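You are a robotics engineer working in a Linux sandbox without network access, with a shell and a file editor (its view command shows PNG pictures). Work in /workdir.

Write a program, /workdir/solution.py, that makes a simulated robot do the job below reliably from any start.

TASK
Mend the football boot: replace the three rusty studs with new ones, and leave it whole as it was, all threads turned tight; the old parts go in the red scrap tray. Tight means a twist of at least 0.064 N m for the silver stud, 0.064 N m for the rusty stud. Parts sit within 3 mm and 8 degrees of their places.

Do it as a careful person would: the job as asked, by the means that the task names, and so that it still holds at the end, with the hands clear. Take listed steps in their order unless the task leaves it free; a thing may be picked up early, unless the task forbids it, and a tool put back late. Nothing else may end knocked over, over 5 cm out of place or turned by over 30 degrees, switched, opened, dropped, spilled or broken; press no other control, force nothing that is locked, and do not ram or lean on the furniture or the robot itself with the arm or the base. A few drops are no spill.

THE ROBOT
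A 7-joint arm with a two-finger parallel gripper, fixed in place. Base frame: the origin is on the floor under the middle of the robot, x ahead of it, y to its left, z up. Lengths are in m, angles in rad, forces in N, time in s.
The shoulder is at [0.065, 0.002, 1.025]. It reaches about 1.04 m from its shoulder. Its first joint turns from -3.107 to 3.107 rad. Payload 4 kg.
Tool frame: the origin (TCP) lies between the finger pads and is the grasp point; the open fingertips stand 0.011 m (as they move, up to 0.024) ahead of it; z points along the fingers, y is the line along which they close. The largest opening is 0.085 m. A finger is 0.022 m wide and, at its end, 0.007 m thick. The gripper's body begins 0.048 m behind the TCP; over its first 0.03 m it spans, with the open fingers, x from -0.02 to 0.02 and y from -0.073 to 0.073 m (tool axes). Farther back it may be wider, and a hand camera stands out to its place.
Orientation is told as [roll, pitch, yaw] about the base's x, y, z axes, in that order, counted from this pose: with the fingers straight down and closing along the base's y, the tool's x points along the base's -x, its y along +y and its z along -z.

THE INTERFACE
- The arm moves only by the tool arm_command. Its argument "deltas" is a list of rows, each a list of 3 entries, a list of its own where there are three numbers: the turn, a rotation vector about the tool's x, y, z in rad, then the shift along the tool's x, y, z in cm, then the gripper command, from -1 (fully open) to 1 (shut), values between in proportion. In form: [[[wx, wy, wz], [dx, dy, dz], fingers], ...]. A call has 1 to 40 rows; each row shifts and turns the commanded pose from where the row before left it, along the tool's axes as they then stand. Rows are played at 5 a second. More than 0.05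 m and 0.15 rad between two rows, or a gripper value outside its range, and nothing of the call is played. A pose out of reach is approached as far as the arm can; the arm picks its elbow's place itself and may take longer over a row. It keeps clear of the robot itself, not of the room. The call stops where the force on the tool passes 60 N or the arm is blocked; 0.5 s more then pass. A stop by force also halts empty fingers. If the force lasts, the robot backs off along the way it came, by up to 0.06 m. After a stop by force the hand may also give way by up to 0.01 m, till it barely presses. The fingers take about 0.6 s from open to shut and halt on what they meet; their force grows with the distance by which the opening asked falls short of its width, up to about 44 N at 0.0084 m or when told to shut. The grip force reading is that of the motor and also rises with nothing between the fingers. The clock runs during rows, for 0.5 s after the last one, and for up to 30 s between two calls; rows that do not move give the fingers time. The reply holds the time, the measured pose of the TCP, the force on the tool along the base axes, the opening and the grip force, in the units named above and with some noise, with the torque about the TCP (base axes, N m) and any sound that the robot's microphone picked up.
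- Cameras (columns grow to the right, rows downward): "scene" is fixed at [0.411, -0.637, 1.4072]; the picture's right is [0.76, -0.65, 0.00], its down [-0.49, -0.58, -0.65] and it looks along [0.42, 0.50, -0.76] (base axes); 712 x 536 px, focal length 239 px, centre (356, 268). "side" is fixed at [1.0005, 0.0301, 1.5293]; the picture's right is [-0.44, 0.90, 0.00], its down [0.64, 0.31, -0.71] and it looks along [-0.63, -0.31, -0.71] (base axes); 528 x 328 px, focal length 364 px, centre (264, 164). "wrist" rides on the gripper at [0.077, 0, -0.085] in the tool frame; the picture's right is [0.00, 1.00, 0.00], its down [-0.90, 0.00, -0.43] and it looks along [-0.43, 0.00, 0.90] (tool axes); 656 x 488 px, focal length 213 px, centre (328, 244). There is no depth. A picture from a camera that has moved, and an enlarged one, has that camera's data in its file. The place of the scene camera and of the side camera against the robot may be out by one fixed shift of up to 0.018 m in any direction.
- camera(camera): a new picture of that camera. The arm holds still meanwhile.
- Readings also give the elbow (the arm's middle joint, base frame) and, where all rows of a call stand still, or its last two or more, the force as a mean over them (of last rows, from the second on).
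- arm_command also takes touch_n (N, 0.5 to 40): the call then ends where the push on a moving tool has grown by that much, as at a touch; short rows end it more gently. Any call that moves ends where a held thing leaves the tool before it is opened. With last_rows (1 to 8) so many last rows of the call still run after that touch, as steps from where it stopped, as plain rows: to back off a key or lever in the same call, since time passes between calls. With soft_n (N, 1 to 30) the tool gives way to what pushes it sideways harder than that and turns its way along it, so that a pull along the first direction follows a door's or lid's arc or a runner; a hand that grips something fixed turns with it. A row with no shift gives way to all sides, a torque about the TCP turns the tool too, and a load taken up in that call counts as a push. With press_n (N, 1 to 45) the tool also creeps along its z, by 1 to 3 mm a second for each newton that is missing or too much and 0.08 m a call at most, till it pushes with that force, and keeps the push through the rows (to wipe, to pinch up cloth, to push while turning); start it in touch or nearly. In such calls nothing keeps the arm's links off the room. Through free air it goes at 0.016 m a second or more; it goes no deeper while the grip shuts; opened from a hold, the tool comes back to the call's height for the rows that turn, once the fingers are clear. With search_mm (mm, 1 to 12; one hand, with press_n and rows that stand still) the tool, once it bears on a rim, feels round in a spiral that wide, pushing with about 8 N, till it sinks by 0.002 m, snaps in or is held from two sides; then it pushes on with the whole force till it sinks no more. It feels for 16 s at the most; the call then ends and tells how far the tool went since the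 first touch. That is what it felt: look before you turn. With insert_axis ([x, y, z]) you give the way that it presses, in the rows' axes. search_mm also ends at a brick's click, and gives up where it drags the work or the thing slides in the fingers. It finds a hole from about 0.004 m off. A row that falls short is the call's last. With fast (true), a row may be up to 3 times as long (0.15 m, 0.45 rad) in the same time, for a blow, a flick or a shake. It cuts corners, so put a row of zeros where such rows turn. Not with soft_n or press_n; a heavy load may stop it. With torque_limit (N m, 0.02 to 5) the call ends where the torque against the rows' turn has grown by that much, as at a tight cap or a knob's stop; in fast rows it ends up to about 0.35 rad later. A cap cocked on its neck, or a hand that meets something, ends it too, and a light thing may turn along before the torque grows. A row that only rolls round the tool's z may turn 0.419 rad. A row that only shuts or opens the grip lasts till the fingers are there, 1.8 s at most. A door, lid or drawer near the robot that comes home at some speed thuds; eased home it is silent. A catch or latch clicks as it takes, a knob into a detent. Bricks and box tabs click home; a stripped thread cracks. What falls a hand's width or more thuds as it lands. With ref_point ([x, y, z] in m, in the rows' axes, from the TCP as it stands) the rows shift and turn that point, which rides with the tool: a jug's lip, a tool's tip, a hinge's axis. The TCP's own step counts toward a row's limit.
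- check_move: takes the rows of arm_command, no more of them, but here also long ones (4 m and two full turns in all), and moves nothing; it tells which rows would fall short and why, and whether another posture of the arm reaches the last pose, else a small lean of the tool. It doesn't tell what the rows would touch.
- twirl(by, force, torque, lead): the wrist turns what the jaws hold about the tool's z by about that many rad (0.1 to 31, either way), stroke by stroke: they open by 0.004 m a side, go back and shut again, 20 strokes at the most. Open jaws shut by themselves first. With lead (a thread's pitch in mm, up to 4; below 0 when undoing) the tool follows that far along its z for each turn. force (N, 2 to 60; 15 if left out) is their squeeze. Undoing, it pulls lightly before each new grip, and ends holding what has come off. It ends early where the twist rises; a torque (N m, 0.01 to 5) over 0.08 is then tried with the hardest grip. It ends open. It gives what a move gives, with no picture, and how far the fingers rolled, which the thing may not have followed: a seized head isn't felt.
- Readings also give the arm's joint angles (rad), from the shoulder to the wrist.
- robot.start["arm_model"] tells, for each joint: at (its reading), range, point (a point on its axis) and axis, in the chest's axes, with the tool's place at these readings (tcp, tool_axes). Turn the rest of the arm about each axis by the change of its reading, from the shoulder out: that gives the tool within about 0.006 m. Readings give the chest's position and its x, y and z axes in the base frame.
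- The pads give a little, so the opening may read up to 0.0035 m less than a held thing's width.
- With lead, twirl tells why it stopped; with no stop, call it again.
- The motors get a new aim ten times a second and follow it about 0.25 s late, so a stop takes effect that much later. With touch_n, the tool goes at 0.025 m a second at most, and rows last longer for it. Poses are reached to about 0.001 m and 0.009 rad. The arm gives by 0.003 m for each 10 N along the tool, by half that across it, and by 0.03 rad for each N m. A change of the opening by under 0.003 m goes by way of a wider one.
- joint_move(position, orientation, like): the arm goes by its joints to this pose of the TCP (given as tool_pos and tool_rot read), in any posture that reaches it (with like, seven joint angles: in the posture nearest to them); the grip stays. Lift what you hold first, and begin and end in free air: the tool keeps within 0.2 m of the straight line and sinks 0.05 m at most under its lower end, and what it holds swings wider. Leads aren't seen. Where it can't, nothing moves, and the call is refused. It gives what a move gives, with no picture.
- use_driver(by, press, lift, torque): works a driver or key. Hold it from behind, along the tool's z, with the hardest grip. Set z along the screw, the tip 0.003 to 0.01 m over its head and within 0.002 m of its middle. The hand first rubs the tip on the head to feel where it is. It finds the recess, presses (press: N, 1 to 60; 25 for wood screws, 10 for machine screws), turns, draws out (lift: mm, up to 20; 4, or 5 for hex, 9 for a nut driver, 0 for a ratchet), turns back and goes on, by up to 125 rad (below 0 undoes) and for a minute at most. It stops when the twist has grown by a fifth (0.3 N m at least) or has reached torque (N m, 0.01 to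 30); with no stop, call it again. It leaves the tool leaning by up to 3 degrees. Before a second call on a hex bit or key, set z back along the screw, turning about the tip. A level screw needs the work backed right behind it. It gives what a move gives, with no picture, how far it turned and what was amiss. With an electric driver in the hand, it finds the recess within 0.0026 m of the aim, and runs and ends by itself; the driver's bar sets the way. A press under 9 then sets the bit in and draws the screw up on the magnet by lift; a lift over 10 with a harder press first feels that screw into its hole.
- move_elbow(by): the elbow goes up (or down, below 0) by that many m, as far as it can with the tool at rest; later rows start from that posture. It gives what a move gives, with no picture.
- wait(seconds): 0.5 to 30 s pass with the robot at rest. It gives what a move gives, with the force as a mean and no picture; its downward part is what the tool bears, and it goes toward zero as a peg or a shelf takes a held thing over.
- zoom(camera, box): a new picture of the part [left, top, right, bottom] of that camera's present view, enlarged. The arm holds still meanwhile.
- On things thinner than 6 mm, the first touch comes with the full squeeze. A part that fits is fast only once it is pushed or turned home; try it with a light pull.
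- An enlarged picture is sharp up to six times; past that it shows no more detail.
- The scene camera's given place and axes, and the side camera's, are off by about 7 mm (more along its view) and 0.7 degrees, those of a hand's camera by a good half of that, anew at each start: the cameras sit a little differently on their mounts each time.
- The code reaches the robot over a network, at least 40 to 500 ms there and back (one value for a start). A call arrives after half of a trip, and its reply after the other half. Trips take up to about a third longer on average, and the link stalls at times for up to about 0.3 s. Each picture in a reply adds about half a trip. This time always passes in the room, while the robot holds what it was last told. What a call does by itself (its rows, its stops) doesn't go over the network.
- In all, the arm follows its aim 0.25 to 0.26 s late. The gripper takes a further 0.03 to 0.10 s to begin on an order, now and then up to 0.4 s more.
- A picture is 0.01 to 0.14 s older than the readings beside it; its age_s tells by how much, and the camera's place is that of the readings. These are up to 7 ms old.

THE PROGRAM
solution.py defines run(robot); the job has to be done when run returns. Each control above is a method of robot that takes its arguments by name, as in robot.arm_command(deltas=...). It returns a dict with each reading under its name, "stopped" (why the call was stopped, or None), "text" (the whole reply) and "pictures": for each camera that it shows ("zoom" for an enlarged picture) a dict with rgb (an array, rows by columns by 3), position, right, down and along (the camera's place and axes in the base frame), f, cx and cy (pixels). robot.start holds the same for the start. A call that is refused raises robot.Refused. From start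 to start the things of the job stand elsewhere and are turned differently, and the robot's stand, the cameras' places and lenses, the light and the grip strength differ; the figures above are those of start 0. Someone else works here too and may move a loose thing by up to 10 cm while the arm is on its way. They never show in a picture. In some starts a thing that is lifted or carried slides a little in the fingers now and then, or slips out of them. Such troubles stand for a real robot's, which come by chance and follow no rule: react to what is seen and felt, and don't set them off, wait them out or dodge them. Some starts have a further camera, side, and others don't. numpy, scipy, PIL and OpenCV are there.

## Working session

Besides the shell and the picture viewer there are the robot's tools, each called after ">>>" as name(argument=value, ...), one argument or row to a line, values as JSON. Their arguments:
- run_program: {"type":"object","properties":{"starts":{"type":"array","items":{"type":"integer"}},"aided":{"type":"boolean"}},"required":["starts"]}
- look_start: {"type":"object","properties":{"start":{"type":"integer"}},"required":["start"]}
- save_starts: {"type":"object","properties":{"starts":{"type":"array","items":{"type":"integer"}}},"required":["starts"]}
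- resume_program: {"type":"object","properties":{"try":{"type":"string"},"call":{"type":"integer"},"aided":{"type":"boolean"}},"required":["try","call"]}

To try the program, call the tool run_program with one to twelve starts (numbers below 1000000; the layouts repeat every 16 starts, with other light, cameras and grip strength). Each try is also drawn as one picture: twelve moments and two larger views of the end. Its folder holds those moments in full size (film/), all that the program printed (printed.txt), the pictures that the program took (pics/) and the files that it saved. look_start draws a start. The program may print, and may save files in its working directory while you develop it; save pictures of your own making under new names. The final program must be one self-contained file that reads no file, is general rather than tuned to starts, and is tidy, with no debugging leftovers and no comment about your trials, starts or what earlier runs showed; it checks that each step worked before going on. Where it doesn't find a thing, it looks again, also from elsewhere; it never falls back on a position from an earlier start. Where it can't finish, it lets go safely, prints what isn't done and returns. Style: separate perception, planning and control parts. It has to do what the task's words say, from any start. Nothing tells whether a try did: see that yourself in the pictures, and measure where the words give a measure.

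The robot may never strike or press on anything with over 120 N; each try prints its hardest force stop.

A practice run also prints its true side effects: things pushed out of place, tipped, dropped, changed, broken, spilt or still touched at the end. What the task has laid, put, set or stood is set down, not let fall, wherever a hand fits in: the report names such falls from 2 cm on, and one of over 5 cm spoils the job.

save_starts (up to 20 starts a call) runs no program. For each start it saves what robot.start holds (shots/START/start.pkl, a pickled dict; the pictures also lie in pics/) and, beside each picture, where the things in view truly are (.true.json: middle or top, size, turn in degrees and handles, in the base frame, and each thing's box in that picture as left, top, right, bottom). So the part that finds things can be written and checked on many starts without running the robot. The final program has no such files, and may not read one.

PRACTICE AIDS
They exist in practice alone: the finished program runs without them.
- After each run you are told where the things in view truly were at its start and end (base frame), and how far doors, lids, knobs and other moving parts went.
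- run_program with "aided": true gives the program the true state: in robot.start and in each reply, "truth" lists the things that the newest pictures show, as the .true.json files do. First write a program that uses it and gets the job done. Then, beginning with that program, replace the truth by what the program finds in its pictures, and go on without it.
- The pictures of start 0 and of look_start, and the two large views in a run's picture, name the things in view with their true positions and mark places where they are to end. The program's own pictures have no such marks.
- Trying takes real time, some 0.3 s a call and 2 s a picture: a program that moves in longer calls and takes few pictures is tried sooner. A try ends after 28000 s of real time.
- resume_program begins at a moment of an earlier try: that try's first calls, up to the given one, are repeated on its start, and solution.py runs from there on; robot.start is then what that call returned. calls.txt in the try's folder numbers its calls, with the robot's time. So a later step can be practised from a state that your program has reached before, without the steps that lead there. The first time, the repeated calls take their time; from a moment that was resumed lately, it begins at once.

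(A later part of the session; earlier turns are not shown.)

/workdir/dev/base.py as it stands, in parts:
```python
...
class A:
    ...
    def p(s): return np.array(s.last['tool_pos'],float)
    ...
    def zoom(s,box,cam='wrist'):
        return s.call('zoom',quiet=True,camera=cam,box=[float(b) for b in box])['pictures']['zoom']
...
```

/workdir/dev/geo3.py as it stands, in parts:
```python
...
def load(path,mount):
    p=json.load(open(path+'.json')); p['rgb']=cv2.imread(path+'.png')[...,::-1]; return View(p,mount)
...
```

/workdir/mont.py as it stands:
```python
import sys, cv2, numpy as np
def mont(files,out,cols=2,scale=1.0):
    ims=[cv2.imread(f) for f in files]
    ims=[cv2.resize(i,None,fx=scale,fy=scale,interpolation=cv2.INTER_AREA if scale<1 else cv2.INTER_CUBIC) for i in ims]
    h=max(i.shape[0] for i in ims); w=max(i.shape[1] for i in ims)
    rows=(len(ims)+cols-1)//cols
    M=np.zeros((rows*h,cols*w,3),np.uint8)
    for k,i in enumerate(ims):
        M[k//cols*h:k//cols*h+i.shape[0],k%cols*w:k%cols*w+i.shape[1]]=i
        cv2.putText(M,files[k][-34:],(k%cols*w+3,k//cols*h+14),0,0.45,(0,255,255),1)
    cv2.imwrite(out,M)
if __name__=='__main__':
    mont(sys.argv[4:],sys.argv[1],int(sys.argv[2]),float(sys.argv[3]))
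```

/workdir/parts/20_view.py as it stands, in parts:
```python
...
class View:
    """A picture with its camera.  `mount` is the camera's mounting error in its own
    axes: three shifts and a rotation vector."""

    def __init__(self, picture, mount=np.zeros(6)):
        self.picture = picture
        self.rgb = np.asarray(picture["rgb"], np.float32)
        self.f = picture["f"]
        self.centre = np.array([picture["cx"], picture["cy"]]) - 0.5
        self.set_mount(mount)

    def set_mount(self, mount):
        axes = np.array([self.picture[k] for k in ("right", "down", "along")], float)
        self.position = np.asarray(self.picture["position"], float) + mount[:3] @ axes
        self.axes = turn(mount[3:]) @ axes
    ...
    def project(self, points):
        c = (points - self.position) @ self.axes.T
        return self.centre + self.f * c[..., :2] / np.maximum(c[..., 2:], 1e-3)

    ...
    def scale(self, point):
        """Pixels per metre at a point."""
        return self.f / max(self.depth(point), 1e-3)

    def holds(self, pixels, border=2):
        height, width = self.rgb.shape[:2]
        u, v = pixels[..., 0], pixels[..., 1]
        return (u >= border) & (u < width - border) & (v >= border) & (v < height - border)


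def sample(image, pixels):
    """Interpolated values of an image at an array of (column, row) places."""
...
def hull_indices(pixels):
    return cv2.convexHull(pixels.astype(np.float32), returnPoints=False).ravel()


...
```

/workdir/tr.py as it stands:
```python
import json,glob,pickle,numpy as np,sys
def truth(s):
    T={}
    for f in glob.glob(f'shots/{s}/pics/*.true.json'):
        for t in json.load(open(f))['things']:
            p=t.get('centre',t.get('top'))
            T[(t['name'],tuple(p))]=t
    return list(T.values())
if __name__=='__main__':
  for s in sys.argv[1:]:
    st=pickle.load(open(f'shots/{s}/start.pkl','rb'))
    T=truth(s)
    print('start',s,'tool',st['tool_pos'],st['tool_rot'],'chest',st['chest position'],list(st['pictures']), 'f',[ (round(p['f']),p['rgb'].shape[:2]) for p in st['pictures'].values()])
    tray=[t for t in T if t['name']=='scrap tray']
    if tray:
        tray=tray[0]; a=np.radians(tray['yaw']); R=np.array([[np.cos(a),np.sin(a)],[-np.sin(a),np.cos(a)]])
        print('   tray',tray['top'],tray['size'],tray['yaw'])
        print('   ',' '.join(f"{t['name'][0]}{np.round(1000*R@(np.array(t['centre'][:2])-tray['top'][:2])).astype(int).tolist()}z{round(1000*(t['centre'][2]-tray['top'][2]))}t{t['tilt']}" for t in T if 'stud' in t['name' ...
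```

View /workdir/v/a.png

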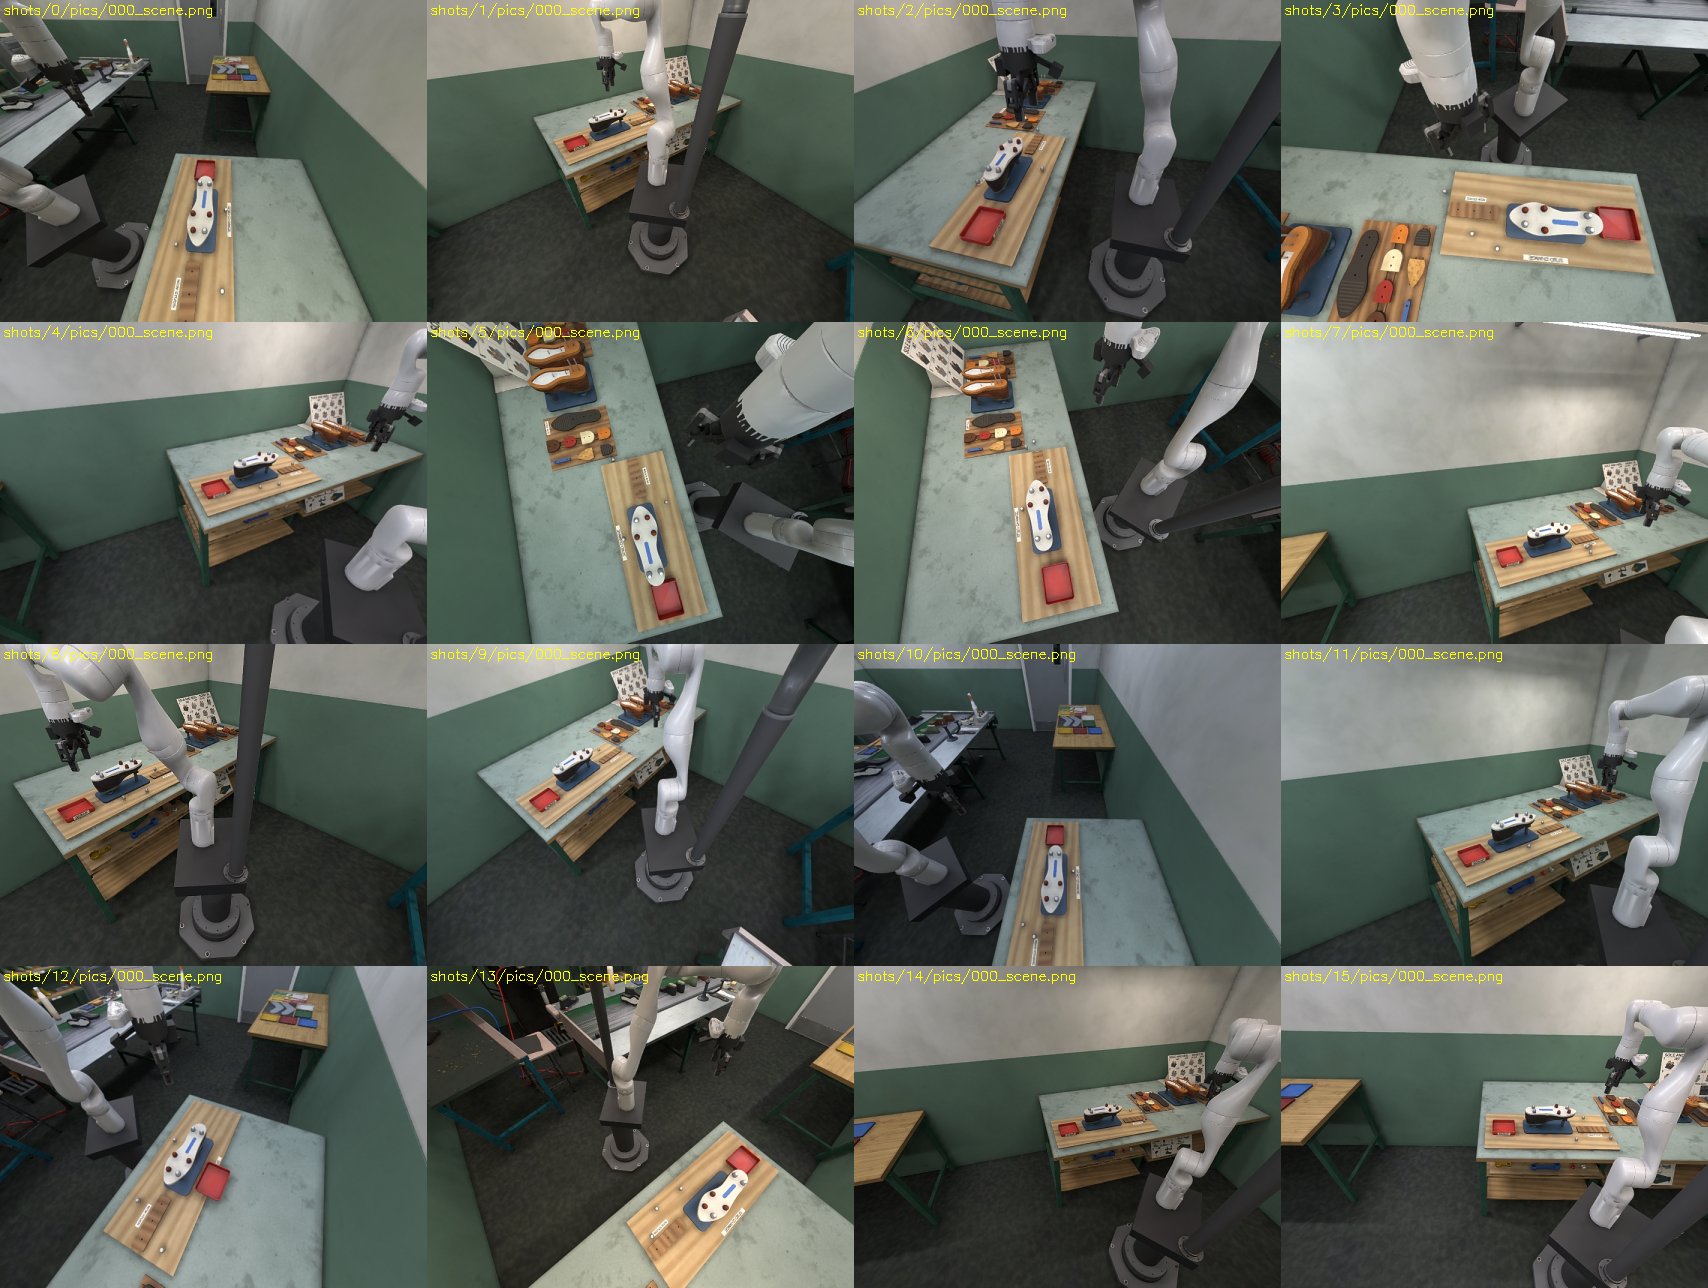

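```bash
cd /workdir; cat > dev/lay.py <<'E'
import sys; sys.path.insert(0,'.')
from tr import *
S0=np.array([(-94,-20),(-94,20),(36,-30),(36,31),(93,-21),(93,19)],float)/1000
def layout(s):
    T=truth(s)+truth((s+16)%32)
    T=list({(t['name'],tuple(t.get('centre',t.get('top')))):t for t in T}.values())
    on=[t for t in T if 'stud' in t['name'] and t['centre'][2]>0.87]
    a=np.radians(on[0]['yaw']); R=np.array([[np.cos(a),np.sin(a)],[-np.sin(a),np.cos(a)]])
    rust=np.array([t['centre'][:2] for t in on if 'rusty' in t['name']])
    c=rust.mean(0)-S0[2:5].mean(0)@R
    return T,c,a,R
if __name__=='__main__':
  for s in range(16):
    T,c,a,R=layout(s)
    f=lambda t:np.round(1000*R@(np.array(t.get('centre',t.get('top')))[:2]-c[:2])).astype(int).tolist()
    o=f"{s} boot {c.round(3)} yaw {np.degrees(a):.0f} sh {f(dict(top=[0.06,0]))} "
    for t in T:
        if t['name']=='scrap tray': o+=f"tray {f(t)} "
        if t['name']=='boot kit board': o+=f"board {f(t)} "
    for t in T:
        if 'stud' in t['name'] and t['centre'][2]<0.87: o+=f" {f(t)}z{t['centre'][2]}t{t['tilt']}r{np.hypot(t['centre'][0]-0.06,t['centre'][1]):.2f}"
    print(o)
E
python3 dev/lay.py; python3 - <<'E'
import pickle
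st=pickle.load(open('/workdir/shots/0/start.pkl','rb'))
print({k:v for k,v in st.items() if k not in('pictures','text')}); print(st['text'])
E
cat runs/011_start5/calls.txt | cut -c1-150
```

```text
0 boot [ 0.527 -0.428] yaw -135 sh [27, -632] tray [-255, -20]  [120, -96]z0.766t0r0.54 [-32, 99]z0.766t0r0.73 [245, 89]z0.766t0r0.75 [-33, 98]z0.766t0r0.73
1 boot [ 0.421 -0.392] yaw -135 sh [-23, -533] tray [-255, -20] board [-1, -20]  [370, -26]z0.752t0r0.64 [339, 21]z0.766t0r0.66 [194, 47]z0.766t0r0.62
2 boot [0.625 0.02 ] yaw -90 sh [20, -565] tray [-255, -20]  [-69, 119]z0.766t0r0.69 [409, 15]z0.752t0r0.70 [69, -127]z0.766t0r0.44
3 boot [ 0.492 -0.322] yaw -135 sh [78, -533] tray [-255, -20] board [1, -20]  [385, -84]z0.752t0r0.54 [256, 57]z0.766t0r0.62 [166, 96]z0.766t0r0.63
4 boot [ 0.527 -0.428] yaw -135 sh [27, -632] tray [-255, -20]  [-26, -101]z0.766t0r0.53 [84, -119]z0.766t0r0.52 [299, 14]z0.766t0r0.70
5 boot [ 0.35  -0.392] yaw -135 sh [-73, -482] tray [-255, -20] board [-1, -20]  [16, 100]z0.766t0r0.59 [374, 66]z0.749t90r0.71 [123, -120]z0.766t0r0.41
6 boot [0.392 0.421] yaw -45 sh [62, -533] tray [-255, -20] board [-1, -20]  [395, 36]z0.752t0r0.66 [428, -9]z0.749t90r0.64 [60, 86]z0.766t0r0.62
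7 boot [ 0.527 -0.428] yaw -135 sh [27, -632] tray [-255, -20]  [203, -127]z0.766t0r0.54 [211, -89]z0.766t0r0.57 [249, -78]z0.766t0r0.60
8 boot [ 0.492 -0.392] yaw -135 sh [28, -583] tray [-255, -20]  [64, -128]z0.766t0r0.46 [-53, -95]z0.766t0r0.49 [238, 36]z0.766t0r0.65
9 boot [ 0.527 -0.428] yaw -135 sh [27, -632] tray [-255, -20]  [249, 83]z0.766t0r0.75 [393, 2]z0.752t0r0.73 [372, -95]z0.752t0r0.64
10 boot [ 0.492 -0.463] yaw -135 sh [-22, -632] tray [-255, -19]  [212, -72]z0.766t0r0.61 [-45, 92]z0.766t0r0.72 [175, -125]z0.766t0r0.54
11 boot [ 0.527 -0.357] yaw -135 sh [78, -582] tray [-255, -19]  [261, 54]z0.766t0r0.66 [25, -100]z0.766t0r0.49 [388, -40]z0.752t0r0.62
12 boot [ 0.386 -0.357] yaw -135 sh [-22, -483] tray [38, 129] board [1, -20]  [-62, -124]z0.766t0r0.36 [227, -112]z0.766t0r0.45 [315, 63]z0.766t0r0.64
13 boot [ 0.527 -0.498] yaw -135 sh [-23, -682] tray [-255, -20] board [-1, -20]  [84, -120]z0.766t0r0.57 [226, -128]z0.766t0r0.61 [308, -65]z0.766t0r0.70
14 boot [ 0.562 -0.392] yaw -135 sh [78, -633] tray [-255, -20] board [0, -20]  [307, -64]z0.766t0r0.61 [278, 84]z0.766t0r0.74 [351, 42]z0.766t0r0.73
15 boot [ 0.527 -0.286] yaw -135 sh [128, -532] tray [-255, -20] board [0, -20]  [139, -111]z0.766t0r0.42 [236, 84]z0.766t0r0.63 [333, -94]z0.766t0r0.48
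{'stopped': None, 'clock': 0.0, 'tool_pos': [0.3761, 0.0201, 1.1487], 'tool_rot': [0.0, 0.0, -0.002], 'wrist_force': [-0.5, -0.5, 0.9], 'torque': [-0.02, 0.02, 0.0], 'grip_width': 0.0853, 'gripper_force': 0.1, 'joint angles': [1.937, -0.492, 1.216, 1.552, 0.468, 1.752, 2.468], 'elbow': [0.1358, -0.1764, 1.3981], 'chest position': [-0.0001, 0.0001, 1.0248], 'chest axes': [[1.0, -0.0002, 0.0], [0.0002, 1.0, 0.0], [0.0, 0.0, 1.0]], 'arm_model': {'at': [1.93679, -0.49166, 1.21615, 1.55195, 0.46705, 1.75161, 2.46772], 'range': [[-3.05433, 3.05433], [-2.19911, 2.19911], [-3.05433, 3.05433], [0.03491, 2.53073], [-3.05433, 3.05433], [-2.04204, 2.04204], [-3.05433, 3.05433]], 'point': [[0.06, 0.0, -0.1284], [0.065, 0.0019, 0.0], [0.1065, -0.0885, 0.1855], [0.1381, -0.1772, 0.3737], [0.2945, -0.0453, 0.4142], [0.3758, 0.0198, 0.4333], [0.3759, 0.02, 0.2659]], 'axis': [[0.0, 0.0, 1.0], [-0.9338, -0.3579, 0.0], [-0.169, 0.4408, -0.8815], [-0.6201, 0.6477, 0.4427], [-0.7692, -0.613, -0.1806], [-0.6232, 0.782, -0.0001], [-0.0007, -0.0005, 1.0]], 'slides': [False, False, False, False, False, False, False], 'tcp': [0.3759, 0.0201, 0.1238], 'tool_axes': [[-1.0, 0.001, -0.0007], [0.001, 1.0, 0.0005], [0.0007, 0.0005, -1.0]]}}
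clock: 0.0
tool_pos: [0.3761, 0.0201, 1.1487]
tool_rot: [0.0, 0.0, -0.002]
wrist_force: [-0.5, -0.5, 0.9]
torque: [-0.02, 0.02, 0.0]
grip_width: 0.0853
gripper_force: 0.1
joint angles: [1.937, -0.492, 1.216, 1.552, 0.468, 1.752, 2.468]
elbow: [0.1358, -0.1764, 1.3981]
chest position: [-0.0001, 0.0001, 1.0248]
chest axes: [[1.0, -0.0002, 0.0], [0.0002, 1.0, 0.0], [0.0, 0.0, 1.0]]
1 3.1 s arm_command
2 3.3 s camera
3 4.7 s arm_command
4 4.9 s zoom
5 6.5 s arm_command
6 6.7 s zoom
7 9.1 s arm_command
8 9.2 s zoom
9 13.2 s arm_command
10 13.4 s zoom
11 15.8 s arm_command
12 16.0 s zoom
13 16.3 s zoom
14 16.6 s zoom
15 16.9 s zoom
16 17.2 s zoom
17 19.2 s arm_command
18 19.4 s camera
```

```bash
cd /workdir; python3 mont.py v/a.png 3 0.9 runs/011_start5/pics/{002_wrist,004_zoom,014_zoom,015_zoom,018_zoom,021_wrist}.png runs/003_start5/pics/{013,020,021}*.png; cat dev/e8.py | head -60
```

```text
MP=np.array([0.077,0,-0.085]); MA=np.array([[0,1,0],[-0.9028,0,-0.43],[-0.43,0,0.9028]])
def nominal(a):
    R=a.R; return dict(position=a.p+R@MP,right=R@MA[0],down=R@MA[1],along=R@MA[2],f=212.9,cx=328.,cy=244.,rgb=np.zeros((488,656,3)))
def pose_look(P,yaw,lean_y,lean_x,dist,up=0.25):
    R=down(yaw)@Rot.from_rotvec([lean_x,lean_y,0]).as_matrix()
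    ray=MA[2]-up*MA[1]; ray/=np.linalg.norm(ray)
    return P-R@(MP+dist*ray),R
def run(robot):
    a=A(robot); rec=[]
    T=robot.start['truth']
    def keep(tag,pic): rec.append(dict(tag=tag,pic=pic,truth=a.last['truth'],p=a.p,R=a.R,w=a.last['grip_width']))
    on=[np.array(t['centre']) for t in T if 'stud' in t['name'] and t['centre'][2]>0.85]
    c=np.mean(on,0); yaw=math.atan2(c[1],c[0]-0.06)
    p,R=pose_look(c,yaw,0.3,0,0.30,0.1); a.move(p,R); keep('over',a.pic()); print(a.last['truth'])
    for k,(dy,ly,lx,d) in enumerate([(0,0.1,0,0.19),(0,0.6,0,0.19),(1.0,0.25,0.3,0.19),(-1.0,0.25,-0.3,0.19),(0,0,0,0.19)]):
        p,R=pose_look(c,yaw+dy,ly,lx,d); a.move(p,R); keep('cal',a.zoom_at(nominal(a),c,half=170))
    for cam in ('scene','side'):
        pc=robot.start['pictures'][cam]
        keep(cam+'_boot',a.zoom_at(pc,c-[0,0,0.06],half=70,cam=cam))
        keep(cam+'_hand',a.zoom_at(pc,a.p+[0,0,0.1],half=80,cam=cam))
    p,R=pose_look(c-[0,0,0.06],yaw,0.9,0,0.22,0.1); a.move(p,R); keep('low',a.pic())
    pickle.dump(rec,open('rec.pkl','wb'))
```

View /workdir/v/a.png

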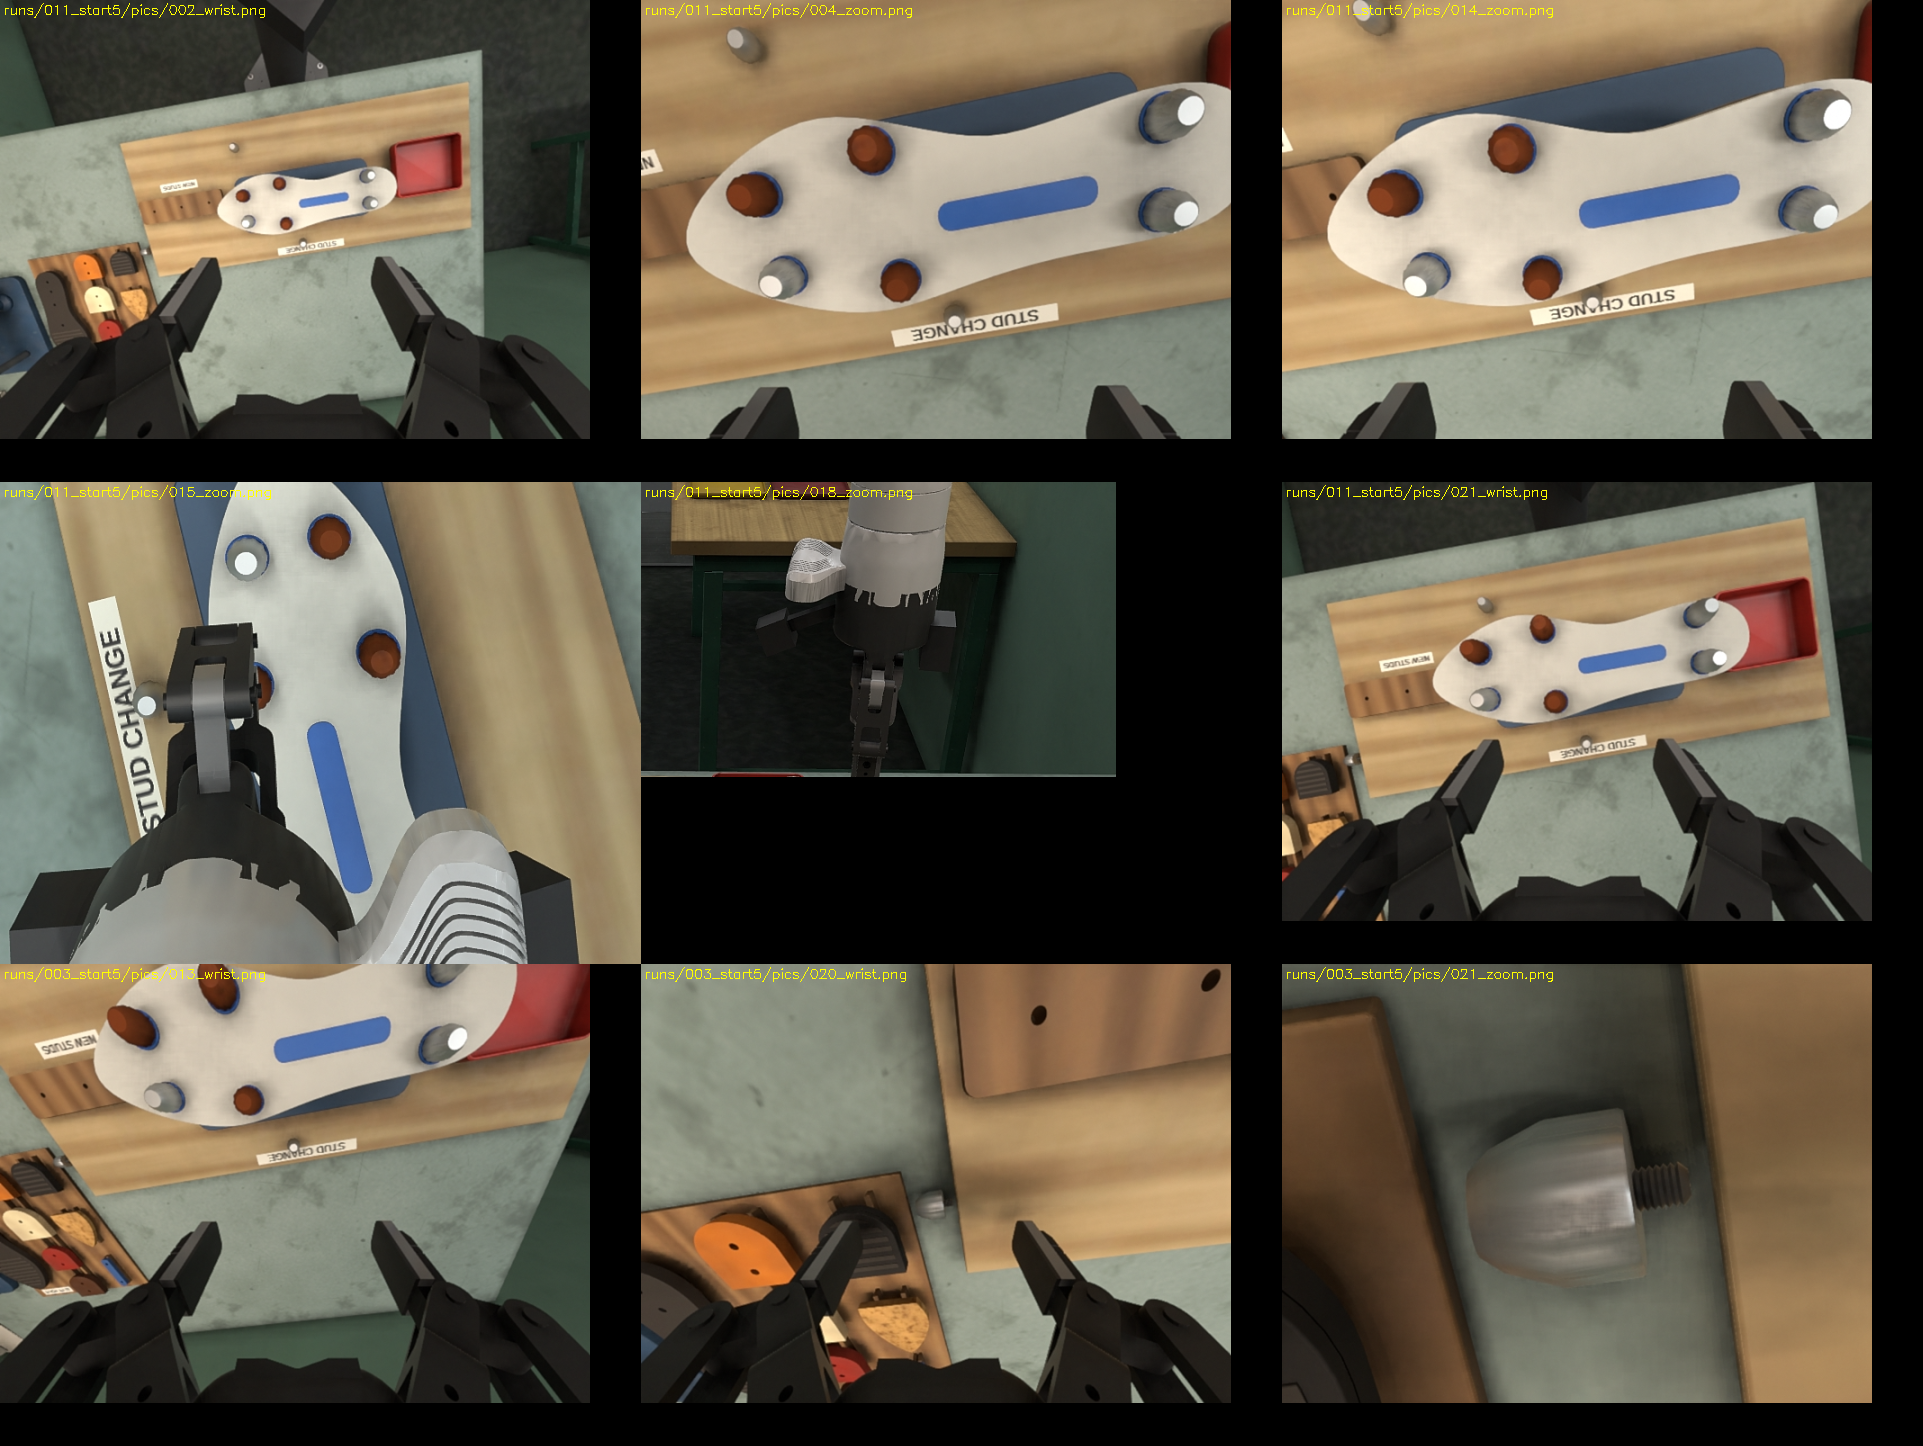

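```bash
cd /workdir; python3 - <<'E'
import pickle; G,S,state=pickle.load(open('dev/geo.pkl','rb')); print(G,S.round(1).tolist())
E
cat > parts/00_head.py <<'E'
"""Replace the three rusty studs of a football boot with new ones.

The file has four parts: models of the things, perception, planning and control.
The job itself, at the end, strings them together.  Units are m, rad, N and N m.
"""
import itertools
import math
from dataclasses import dataclass

import cv2
import numpy as np
from scipy import ndimage
from scipy.optimize import least_squares
from scipy.spatial.transform import Rotation

MM = 0.001
UP = np.array([0.0, 0.0, 1.0])
FINGERS_DOWN = np.diag([-1.0, 1.0, -1.0])


class Trouble(Exception):
    """A step did not work out."""


def unit(v):
    return np.asarray(v, float) / np.linalg.norm(v)


def wrap(angle):
    return (angle + math.pi) % math.tau - math.pi


def level(azimuth):
    """The horizontal unit vector that points along an azimuth."""
    return np.array([math.cos(azimuth), math.sin(azimuth), 0.0])


def azimuth_of(v):
    return math.atan2(v[1], v[0])


def angle_between(a, b):
    return math.acos(np.clip(a @ b, -1.0, 1.0))


def apart(a, b):
    """The horizontal distance between two points."""
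    return math.hypot(a[0] - b[0], a[1] - b[1])


def at_height(point, z):
    return np.array([point[0], point[1], z])


def turn(vector):
    """The rotation matrix of a rotation vector."""
    return Rotation.from_rotvec(vector).as_matrix()


def turn_vector(matrix):
    return Rotation.from_matrix(matrix).as_rotvec()


def swing(a, b):
    """The rotation vector that takes the unit vector a to b by the shortest way."""
    normal = np.cross(a, b)
    size = np.linalg.norm(normal)
    if size < 1e-9:
        return np.array([angle_between(a, b), 0.0, 0.0])
    return normal / size * angle_between(a, b)


def grid(xs, ys, z=0.0):
    """An array (rows, columns, 3) of points on a horizontal plane."""
    x, y = np.meshgrid(xs, ys)
    return np.stack([x, y, np.full_like(x, z, dtype=float)], axis=-1)


@dataclass(frozen=True, eq=False)
class Pose:
    """A place p and a rotation matrix R."""
    p: np.ndarray
    R: np.ndarray

    @staticmethod
    def flat(p, heading=0.0):
        return Pose(np.asarray(p, float), turn(heading * UP))

    @staticmethod
    def along(p, axis):
        return Pose(np.asarray(p, float), turn(swing(UP, axis)))

    @property
    def axis(self):
        return self.R[:, 2]

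    @property
    def heading(self):
        return azimuth_of(self.R[:, 0])

    def apply(self, points):
        return points @ self.R.T + self.p

    def local(self, points):
        return (points - self.p) @ self.R

    def shifted(self, by):
        return Pose(self.p + by, self.R)

    def inverse(self):
        return Pose(-self.p @ self.R, self.R.T)

    def __matmul__(self, other):
        return Pose(self.apply(other.p), self.R @ other.R)


E
cat > parts/10_models.py <<'E'
# ======================================================================================
# Models: the shapes of the things and of the hand
# ======================================================================================

def lathe(profile, count=36):
    """Points on the solid that a profile of (height, radius) pairs in mm sweeps about z."""
    a = np.arange(count) * math.tau / count
    return MM * np.vstack([np.column_stack([r * np.cos(a), r * np.sin(a), np.full(count, z)])
                           for z, r in profile])


def cuboid(xs, ys, zs, spacing):
    """Points on the faces of a box that is given by its spans in mm."""
    ticks = [np.linspace(a, b, 2 + int(abs(b - a) / spacing)) for a, b in (xs, ys, zs)]
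    points = np.array(list(itertools.product(*ticks)))
    on_face = (points == points.min(axis=0)) | (points == points.max(axis=0))
    return MM * points[on_face.any(axis=1)]


# A stud's frame: the origin is under the middle of its head, z runs to the head's top.
STUD_RADIUS = 9.4 * MM
STUD_WAIST = 9.3 * MM          # the height of the head's straight part, which is gripped
STUD_HEIGHT = 18 * MM
SHANK_LENGTH = 6 * MM
THREAD_PITCH_MM = 0.8
HEAD = lathe([(0, 9.4), (9.3, 9.4), (15.7, 7.2), (18, 5.4)])
HEAD_TOP = lathe([(18, 5.4)])
SHANK = lathe([(0, 2.4), (-6, 2.4)], 16)
STUD = np.vstack([HEAD[::3], SHANK[::2]])
STUD_MIDDLE = 6 * MM * UP

# The boot's frame: the origin is level with the sockets' rims, x runs to the toe.
SOCKETS = MM * np.array([(-94, -20, 0), (-94, 20, 0), (36, -30, 0), (36, 31, 0),
                         (93, -21, 0), (93, 19, 0)])
SOCKET_RING = lathe([(-2, 10.45), (-0.6, 10.45), (0, 9.75)])
SOLE_LEVEL = -2.4 * MM
STRIPE_MIDDLE = np.array([-26.5 * MM, 5 * MM, SOLE_LEVEL])
STRIPE_LENGTH = 77.7 * MM
STRIPE = np.vstack([STRIPE_MIDDLE + lathe([(0, 7)]) + [end * 31.85 * MM, 0, 0]
                    for end in (-1, 1)])
SOLE_EDGES = MM * np.array([       # x, left edge, right edge
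    (-138, 0, 0), (-130, 19, -19), (-120, 27, -27), (-100, 33, -33), (-60, 34, -30),
    (-20, 37, -27), (0, 40, -32), (40, 46, -45), (60, 46, -47), (80, 41, -45),
    (100, 33, -37), (120, 21, -25), (138, 0, 0)])

# Levels, counted from the sockets' rims.
PLATE_LEVEL = -117 * MM
BOARD_LEVEL = -127 * MM
TABLE_LEVEL = -141 * MM

# The tray's frame: the origin is under the middle of its floor, x runs along it.
TRAY_HALF = MM * np.array([65, 55])
TRAY_FLOOR = 4 * MM
TRAY_RIM = 28 * MM

# The hand, in the tool frame.
FULL_OPENING = 85 * MM
PAD_HALF_WIDTH = 11 * MM
CAMERA = Pose(np.array([0.077, 0.0, -0.085]),
              np.array([[0.0, -0.9028, -0.43], [1.0, 0.0, 0.0], [0.0, -0.43, 0.9028]]))
HAND_BODY = np.vstack([
    cuboid((-20, 20), (-43, 43), (-100, -48), 14),
    cuboid((-55, -32), (-18, 18), (-120, -83), 12),
    cuboid((65, 98), (-22, 22), (-115, -83), 12),
    cuboid((35, 78), (-45, 45), (-165, -143), 20),
    lathe([(z, 38) for z in range(-100, -150, -15)], 16),
    lathe([(z, 48) for z in range(-160, -370, -25)], 12)])


def fingertip(opening):
    """How far the fingertips stand ahead of the TCP."""
    return (24 - 13 * (opening / FULL_OPENING) ** 2) * MM


def finger_parts(opening):
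    """The convex parts of both fingers at an opening: pads, their backing and the links."""
    h, tip = opening / 2 / MM, fingertip(opening) / MM
    parts = [cuboid((-11, 11), (h, h + 7), (tip - 38, tip), 5),
             cuboid((-11, 11), (h + 7, h + 13), (tip - 38, tip - 5.5), 8),
             cuboid((-14, 14), (h, h + 28), (tip - 58, tip - 38), 10),
             cuboid((-18, 18), (10, 64 + h / 4), (-80, tip - 62), 14)]
    return parts + [part * [1, -1, 1] for part in parts]


def hand_points(opening, held=None):
    """Points on the hand, and on the stud that it holds."""
    parts = finger_parts(opening) + [HAND_BODY]
    return np.vstack(parts if held is None else parts + [held.apply(STUD)])


E
cat > parts/30_reach.py <<'E'
# ======================================================================================
# Planning: reach, free space and routes
# ======================================================================================

class Reach:
    """What the arm can reach with its elbow up."""
    STRETCH_SPARE = 6 * MM
    WRIST_BEND = (0.3, 1.92)
    WRIST_ROLL = 2.7

    def __init__(self, start):
        model = start["arm_model"]
        points = np.array(model["point"]) + start["chest position"]
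        self.shoulder = at_height(points[0], points[1][2])
        self.upper = np.linalg.norm(points[3] - points[1])
        self.fore = np.linalg.norm(points[5] - points[3])
        self.hand = np.linalg.norm(np.subtract(model["tcp"], model["point"][5]))

    def bearing(self, point):
        return azimuth_of(point - self.shoulder)

    def to_wrist(self, pose):
        return pose.p - self.hand * pose.axis - self.shoulder

    def spare(self, pose):
        """How much farther the arm could stretch."""
        return self.upper + self.fore - np.linalg.norm(self.to_wrist(pose))

    def wrist(self, pose):
        """The angles of the last three joints: forearm roll, bend and hand roll."""
        line = self.to_wrist(pose)
        span = np.linalg.norm(line)
        side = unit(np.cross(UP, line))
        dip = math.acos(np.clip((span ** 2 + self.fore ** 2 - self.upper ** 2)
                                / (2 * span * self.fore), -1.0, 1.0))
        forearm = (line * math.cos(dip) + np.cross(side, line) * math.sin(dip)) / span
        hinge = unit(np.cross(forearm, pose.axis))
        x = pose.R[:, 0]
        return (angle_between(side, hinge), angle_between(forearm, pose.axis),
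                math.atan2(x @ hinge, x @ np.cross(pose.axis, hinge)))

    def allows(self, pose, easing=0.0):
        """Whether a pose is reached with room to spare; `easing` (0 to 1) asks for less."""
        if (self.spare(pose) < self.STRETCH_SPARE * (1 - 0.5 * easing)
                or np.linalg.norm(self.to_wrist(pose)[:2]) < 0.26):
            return False
        twist, bend, roll = self.wrist(pose)
        low, high = self.WRIST_BEND
        return (twist < 1.9 + 0.3 * easing and low - 0.1 * easing < bend < high + 0.07 * easing
                and abs(roll) < self.WRIST_ROLL + 0.2 * easing)

    def compose(self, point, spin, lean=np.zeros(3)):
        """The pose at a point with the camera turned `spin` from straight away from the
        robot, and the hand then leant by a rotation vector."""
        yaw = self.bearing(point) + math.pi + spin
        return Pose(point, turn(lean) @ turn(yaw * UP) @ FINGERS_DOWN)

    def split(self, pose):
        """The spin and the lean of a pose."""
        lean = swing(-UP, pose.axis)
        spin = azimuth_of(turn(-lean) @ pose.R[:, 0]) - self.bearing(pose.p)
        roll = self.wrist(pose)[2]
        return roll + wrap(spin - roll), lean

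    def leant_in(self, pose, pivot=None, spare=STRETCH_SPARE):
        """The pose, leant about a pivot towards the robot as far as the reach calls for."""
        pivot = pose.p if pivot is None else pivot
        step = turn(-0.004 * level(self.bearing(pose.p) + math.pi / 2))
        for _ in range(250):
            if self.spare(pose) >= spare:
                break
            pose = Pose(pivot + step @ (pose.p - pivot), step @ pose.R)
        return pose

    def glide(self, start, goal, stride=0.035):
        """Poses on a straight line, turning the way round that the wrist allows."""
        (spin0, lean0), (spin1, lean1) = self.split(start), self.split(goal)
        turning = (abs(spin1 - spin0 + wrap(self.bearing(goal.p) - self.bearing(start.p)))
                   + np.linalg.norm(lean1 - lean0))
        count = math.ceil(max(np.linalg.norm(goal.p - start.p) / stride, turning / 0.11, 1))
        between = [self.compose(start.p + t * (goal.p - start.p), spin0 + t * (spin1 - spin0),
                                lean0 + t * (lean1 - lean0)) for t in np.arange(1, count) / count]
        spare = min(self.spare(start), self.spare(goal), 2 * self.STRETCH_SPARE)
        return [self.leant_in(pose, spare=spare) for pose in between] + [goal]


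@dataclass(frozen=True, eq=False)
class Block:
    """An upright obstacle with rounded corners, in the frame of the thing it is part of."""
    frame: Pose
    middle: tuple
    half: tuple
    rounding: float
    span: tuple

    def distance(self, points):
        local = self.frame.local(points)
        out = np.abs(local[..., :2] - self.middle) - self.half + self.rounding
        sideways = (np.linalg.norm(np.maximum(out, 0), axis=-1)
                    + np.minimum(out.max(axis=-1), 0) - self.rounding)
        upright = np.maximum(local[..., 2] - self.span[1], self.span[0] - local[..., 2])
        return np.where((sideways > 0) & (upright > 0), np.hypot(sideways, upright),
                        np.maximum(sideways, upright))


def boot_blocks(boot, sockets_with_studs):
    shapes = [((-64, 1.5), (74, 35), 30, (-127, -2)),        # heel and waist
              ((50, -0.5), (58, 47), 42, (-60, -2)),         # forefoot
              ((100, -1), (38, 34), 33, (-50, -2)),          # toe
              ((40, 0), (60, 16), 12, (-127, -50)),          # post
              ((0, 0), (140, 60), 12, (-127, -117))]         # plate
    blocks = [Block(boot, *(np.multiply(value, MM) for value in shape)) for shape in shapes]
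    return blocks + [stud_block(boot.apply(SOCKETS[k] + STUD_MIDDLE)) for k in sockets_with_studs]


def stud_block(middle, radius=STUD_RADIUS):
    return Block(Pose.flat(middle), (0, 0), (radius, radius), radius, (-12 * MM, 12 * MM))


def tray_blocks(tray):
    wall = 2 * MM
    return [Block(tray, end * across * (TRAY_HALF - wall), np.where(across, wall, TRAY_HALF), 0,
                  (0, TRAY_RIM)) for across in np.eye(2) for end in (-1, 1)]


class Space:
    """The known obstacles, over a ground that is taken to be cluttered up to `ground`."""

    def __init__(self, blocks, ground):
        self.blocks = blocks
        self.ground = ground
        self.top = max([ground] + [block.frame.p[2] + block.span[1] for block in blocks])

    def distance(self, points):
        distances = [block.distance(points) for block in self.blocks]
        return np.min(distances + [np.full(points.shape[:-1], np.inf)], axis=0)

    def clearance(self, poses, body):
        """The least distance from the blocks, up to 3 cm, of a body at these poses."""
        points = np.vstack([pose.apply(body) for pose in poses])
        return self.distance(points[points[:, 2] < self.top + 0.03]).min(initial=0.03)

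    def in_sight(self, eye, point):
        line = point + np.linspace(0.04, 1.0, 60)[:, None] * (eye - point)
        return self.distance(line).min() > 6 * MM


def route(reach, space, body, start, goal):
    """Poses that lead up, across and down to a goal, as low as the obstacles allow."""
    tight = min(space.clearance([start], body), space.clearance([goal], body), 8 * MM) - 2 * MM
    best = None
    for z in max(start.p[2], goal.p[2]) + np.arange(0.0, 0.25, 0.015):
        rise, fall = (reach.leant_in(Pose(at_height(end.p, z), end.R)) for end in (start, goal))
        across = reach.glide(rise, fall)
        lowest = min(pose.apply(body)[:, 2].min() for pose in across)
        closer = reach.glide(rise, fall, 0.012)
        if lowest < space.ground or space.clearance(closer, body) < min(15 * MM, tight + z - goal.p[2]):
            continue
        legs = reach.glide(start, rise, 0.01) + reach.glide(fall, goal, 0.01)
        path = reach.glide(start, rise) + across + reach.glide(fall, goal)
        if space.clearance(legs, body) >= min(tight, 2 * MM):
            if all(reach.allows(pose, 1.0) for pose in path):
                return path
            best = best or path
    if best is None:
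        raise Trouble("there is no free way for the hand")
    return best


def viewpoint(reach, eye, target, spin):
    """A pose that has the camera at `eye` and the target in view, clear of the fingers,
    with the hand's spin as near to the given one as may be; None if there is none."""
    for trial in sorted(spin + np.arange(-5.2, 5.3, 0.4), key=lambda s: abs(s - spin)):
        upright = reach.compose(eye, trial)
        pose = reach.leant_in(upright.shifted(-upright.R @ CAMERA.p), eye, 20 * MM)
        x, y, z = (pose @ CAMERA).local(target)
        if abs(trial) < 2.5 and abs(x) < 0.8 * z and -0.95 * z < y < 0.08 * z and reach.allows(pose):
            return pose
    return None


E
cat > parts/40_arm.py <<'E'
# ======================================================================================
# Control: the arm, its fingers and its camera
# ======================================================================================

class Arm:
    """The robot's controls, with its latest readings."""
    TOUCH = 3.0

    def __init__(self, robot):
        self.robot = robot
        self.reading = robot.start
        self.lens = robot.start["pictures"]["wrist"]
        self.mount = np.zeros(6)
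        self.fingers = 1 - 2 * min(self.opening / FULL_OPENING, 1.0)

    @property
    def pose(self):
        rotation = Rotation.from_euler("xyz", self.reading["tool_rot"]).as_matrix()
        return Pose(np.array(self.reading["tool_pos"], float), rotation @ FINGERS_DOWN)

    @property
    def opening(self):
        return self.reading["grip_width"]

    @property
    def holding(self):
        """Whether the shut fingers have something as wide as a stud between them."""
        return self.fingers == 1.0 and 13 * MM < self.opening < 26 * MM

    def call(self, control, **arguments):
        """Works one control; returns why it stopped early, or None."""
        try:
            self.reading = getattr(self.robot, control)(**arguments)
        except self.robot.Refused as refusal:
            raise Trouble(f"{control} was refused: {refusal}") from refusal
        return self.reading["stopped"]

    def follow(self, path, stride=0.045, **guards):
        """Moves through these poses; returns why it stopped early, or None."""
        rows, here = [], self.pose
        for pose in path:
            shift, rotation = pose.p - here.p, turn_vector(here.R.T @ pose.R)
            count = math.ceil(max(np.linalg.norm(shift) / stride, np.linalg.norm(rotation) / 0.14) - 0.01)
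            for k in range(count):
                axes = here.R @ turn(rotation * k / count)
                rows.append([(rotation / count).tolist(), (100 * shift @ axes / count).tolist(),
                             self.fingers])
            if count:
                here = pose
        for first in range(0, len(rows), 40):
            stopped = self.call("arm_command", deltas=rows[first:first + 40], **guards)
            if stopped:
                return stopped
        return None

    def settle(self, goal, tolerance=0.6 * MM):
        """Takes out what is left of the way to a goal; returns the distance that remains."""
        for _ in range(4):
            miss = self.pose.inverse() @ goal
            if np.abs(miss.p).max() < tolerance and np.abs(turn_vector(miss.R)).max() < 0.008:
                break
            if self.follow([goal]):
                break
        return np.linalg.norm(self.pose.p - goal.p)

    def feel(self, goal, stride=1 * MM):
        """Creeps towards a goal; returns whether it touched something on the way."""
        return self.follow([goal], stride, touch_n=self.TOUCH) is not None

    def set_fingers(self, command):
        self.fingers = command
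        self.call("arm_command", deltas=[[[0, 0, 0], [0, 0, 0], command]] * 2)

    def open(self, width=FULL_OPENING):
        self.set_fingers(1 - 2 * width / FULL_OPENING)

    def shut(self):
        self.set_fingers(1.0)

    def unfold(self, pose, bearing):
        """Goes to a pose in the posture with the elbow up and the joints in mid-range."""
        angles = Rotation.from_matrix(pose.R @ FINGERS_DOWN).as_euler("xyz")
        self.call("joint_move", position=pose.p.tolist(), orientation=angles.tolist(),
                  like=[bearing, 0.4, 0.0, 1.3, 0.0, 1.4, 0.0])

    def twirl(self, angle, force, **limits):
        """Turns a stud on its thread; returns how far the fingers rolled and why it stopped."""
        stopped = self.call("twirl", by=angle, force=force,
                            lead=math.copysign(THREAD_PITCH_MM, angle), **limits)
        self.fingers = 1.0 if "still held" in (stopped or "") else 1 - 2 * self.opening / FULL_OPENING
        return abs(self.reading["fingers rolled"]), stopped or ""

    def picture(self, points=None):
        """A view from the hand's camera, enlarged to frame these points if any are given."""
        if points is None:
            reply = self.robot.camera(camera="wrist")["pictures"]["wrist"]
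        else:
            reply = self.robot.zoom(camera="wrist", box=self.frame(points))["pictures"]["zoom"]
        return View(reply, self.mount, self.pose, self.opening)

    def frame(self, points):
        """The box of the whole picture that shows these points."""
        camera = self.pose @ CAMERA
        whole = View(dict(self.lens, position=camera.p, right=camera.R[:, 0], down=camera.R[:, 1],
                          along=camera.R[:, 2]), self.mount)
        size = np.array(whole.rgb.shape[1::-1], float)
        pixels = np.clip(whole.project(points.reshape(-1, 3)), 0, size)
        low, high = pixels.min(axis=0), pixels.max(axis=0)
        half = size / 2 * np.clip(((high - low) / size).max(), 1 / 6, 0.98)
        middle = np.clip((low + high) / 2, half, size - half)
        return np.concatenate([middle - half, middle + half]).tolist()


E
python3 - <<'E'
import re
s=open('/workdir/parts/20_view.py').read()
s=s.replace('''    """A picture with its camera.  `mount` is the camera's mounting error in its own
    axes: three shifts and a rotation vector."""

    def __init__(self, picture, mount=np.zeros(6)):
        self.picture = picture
''','''    """A picture from the hand's camera.  `mount` is the camera's mounting error in its
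    own axes: three shifts and a rotation vector."""

    def __init__(self, picture, mount, tool=None, opening=FULL_OPENING):
        self.picture = picture
        self.tool = tool
        self.opening = opening
''')
s=s.replace('''    def holds(self, pixels, border=2):
        height, width = self.rgb.shape[:2]
        u, v = pixels[..., 0], pixels[..., 1]
        return (u >= border) & (u < width - border) & (v >= border) & (v < height - border)
''','''    @functools.cached_property
    def free(self):
        """An image that is 1 where neither the hand nor the picture's border is in the way."""
        free = np.zeros(self.rgb.shape[:2], np.float32)
        free[3:-3, 3:-3] = 1
        for part in finger_parts(self.opening) + [PALM]:
            corners = np.clip(self.project(self.tool.apply(part)), -2e4, 2e4)
            cv2.fillConvexPoly(free, corners[hull_indices(corners)].astype(np.int32), 0)
        margin = 1 + 2 * round(0.8 * MM * self.scale(self.tool.p))
        return cv2.erode(free, np.ones((margin, margin), np.uint8))

    def shows(self, pixels):
        return sample(self.free, pixels) > 0.5
''')
open('/workdir/parts/20_view.py','w').write(s+"\n\n")
s=open('/workdir/parts/00_head.py').read().replace("import itertools","import functools\nimport itertools"); open('/workdir/parts/00_head.py','w').write(s)
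s=open('/workdir/parts/10_models.py').read().replace('''HAND_BODY = np.vstack([
    cuboid((-20, 20), (-43, 43), (-100, -48), 14),
''','''PALM = cuboid((-20, 20), (-43, 43), (-100, -48), 14)
HAND_BODY = np.vstack([
    PALM,
'''); open('/workdir/parts/10_models.py','w').write(s)
E
```

```text
{'sx': np.float64(-26.54), 'sL': np.float64(77.68), 'sr': np.float64(7.05), 'sz': np.float64(-2.41), 'sy': np.float64(5.02), 'rr': np.float64(10.42), 'rz': -2.0, 'rt': np.float64(9.72), 'r0': np.float64(9.18), 'z1': 9.5, 'r1': np.float64(9.18), 'z2': np.float64(14.0), 'r2': np.float64(7.62), 'z3': np.float64(15.83), 'r3': np.float64(6.91)} [[-94.0, -20.0], [-94.1, 20.0], [36.1, -30.0], [36.1, 31.0], [93.2, -21.0], [93.1, 19.0]]
```

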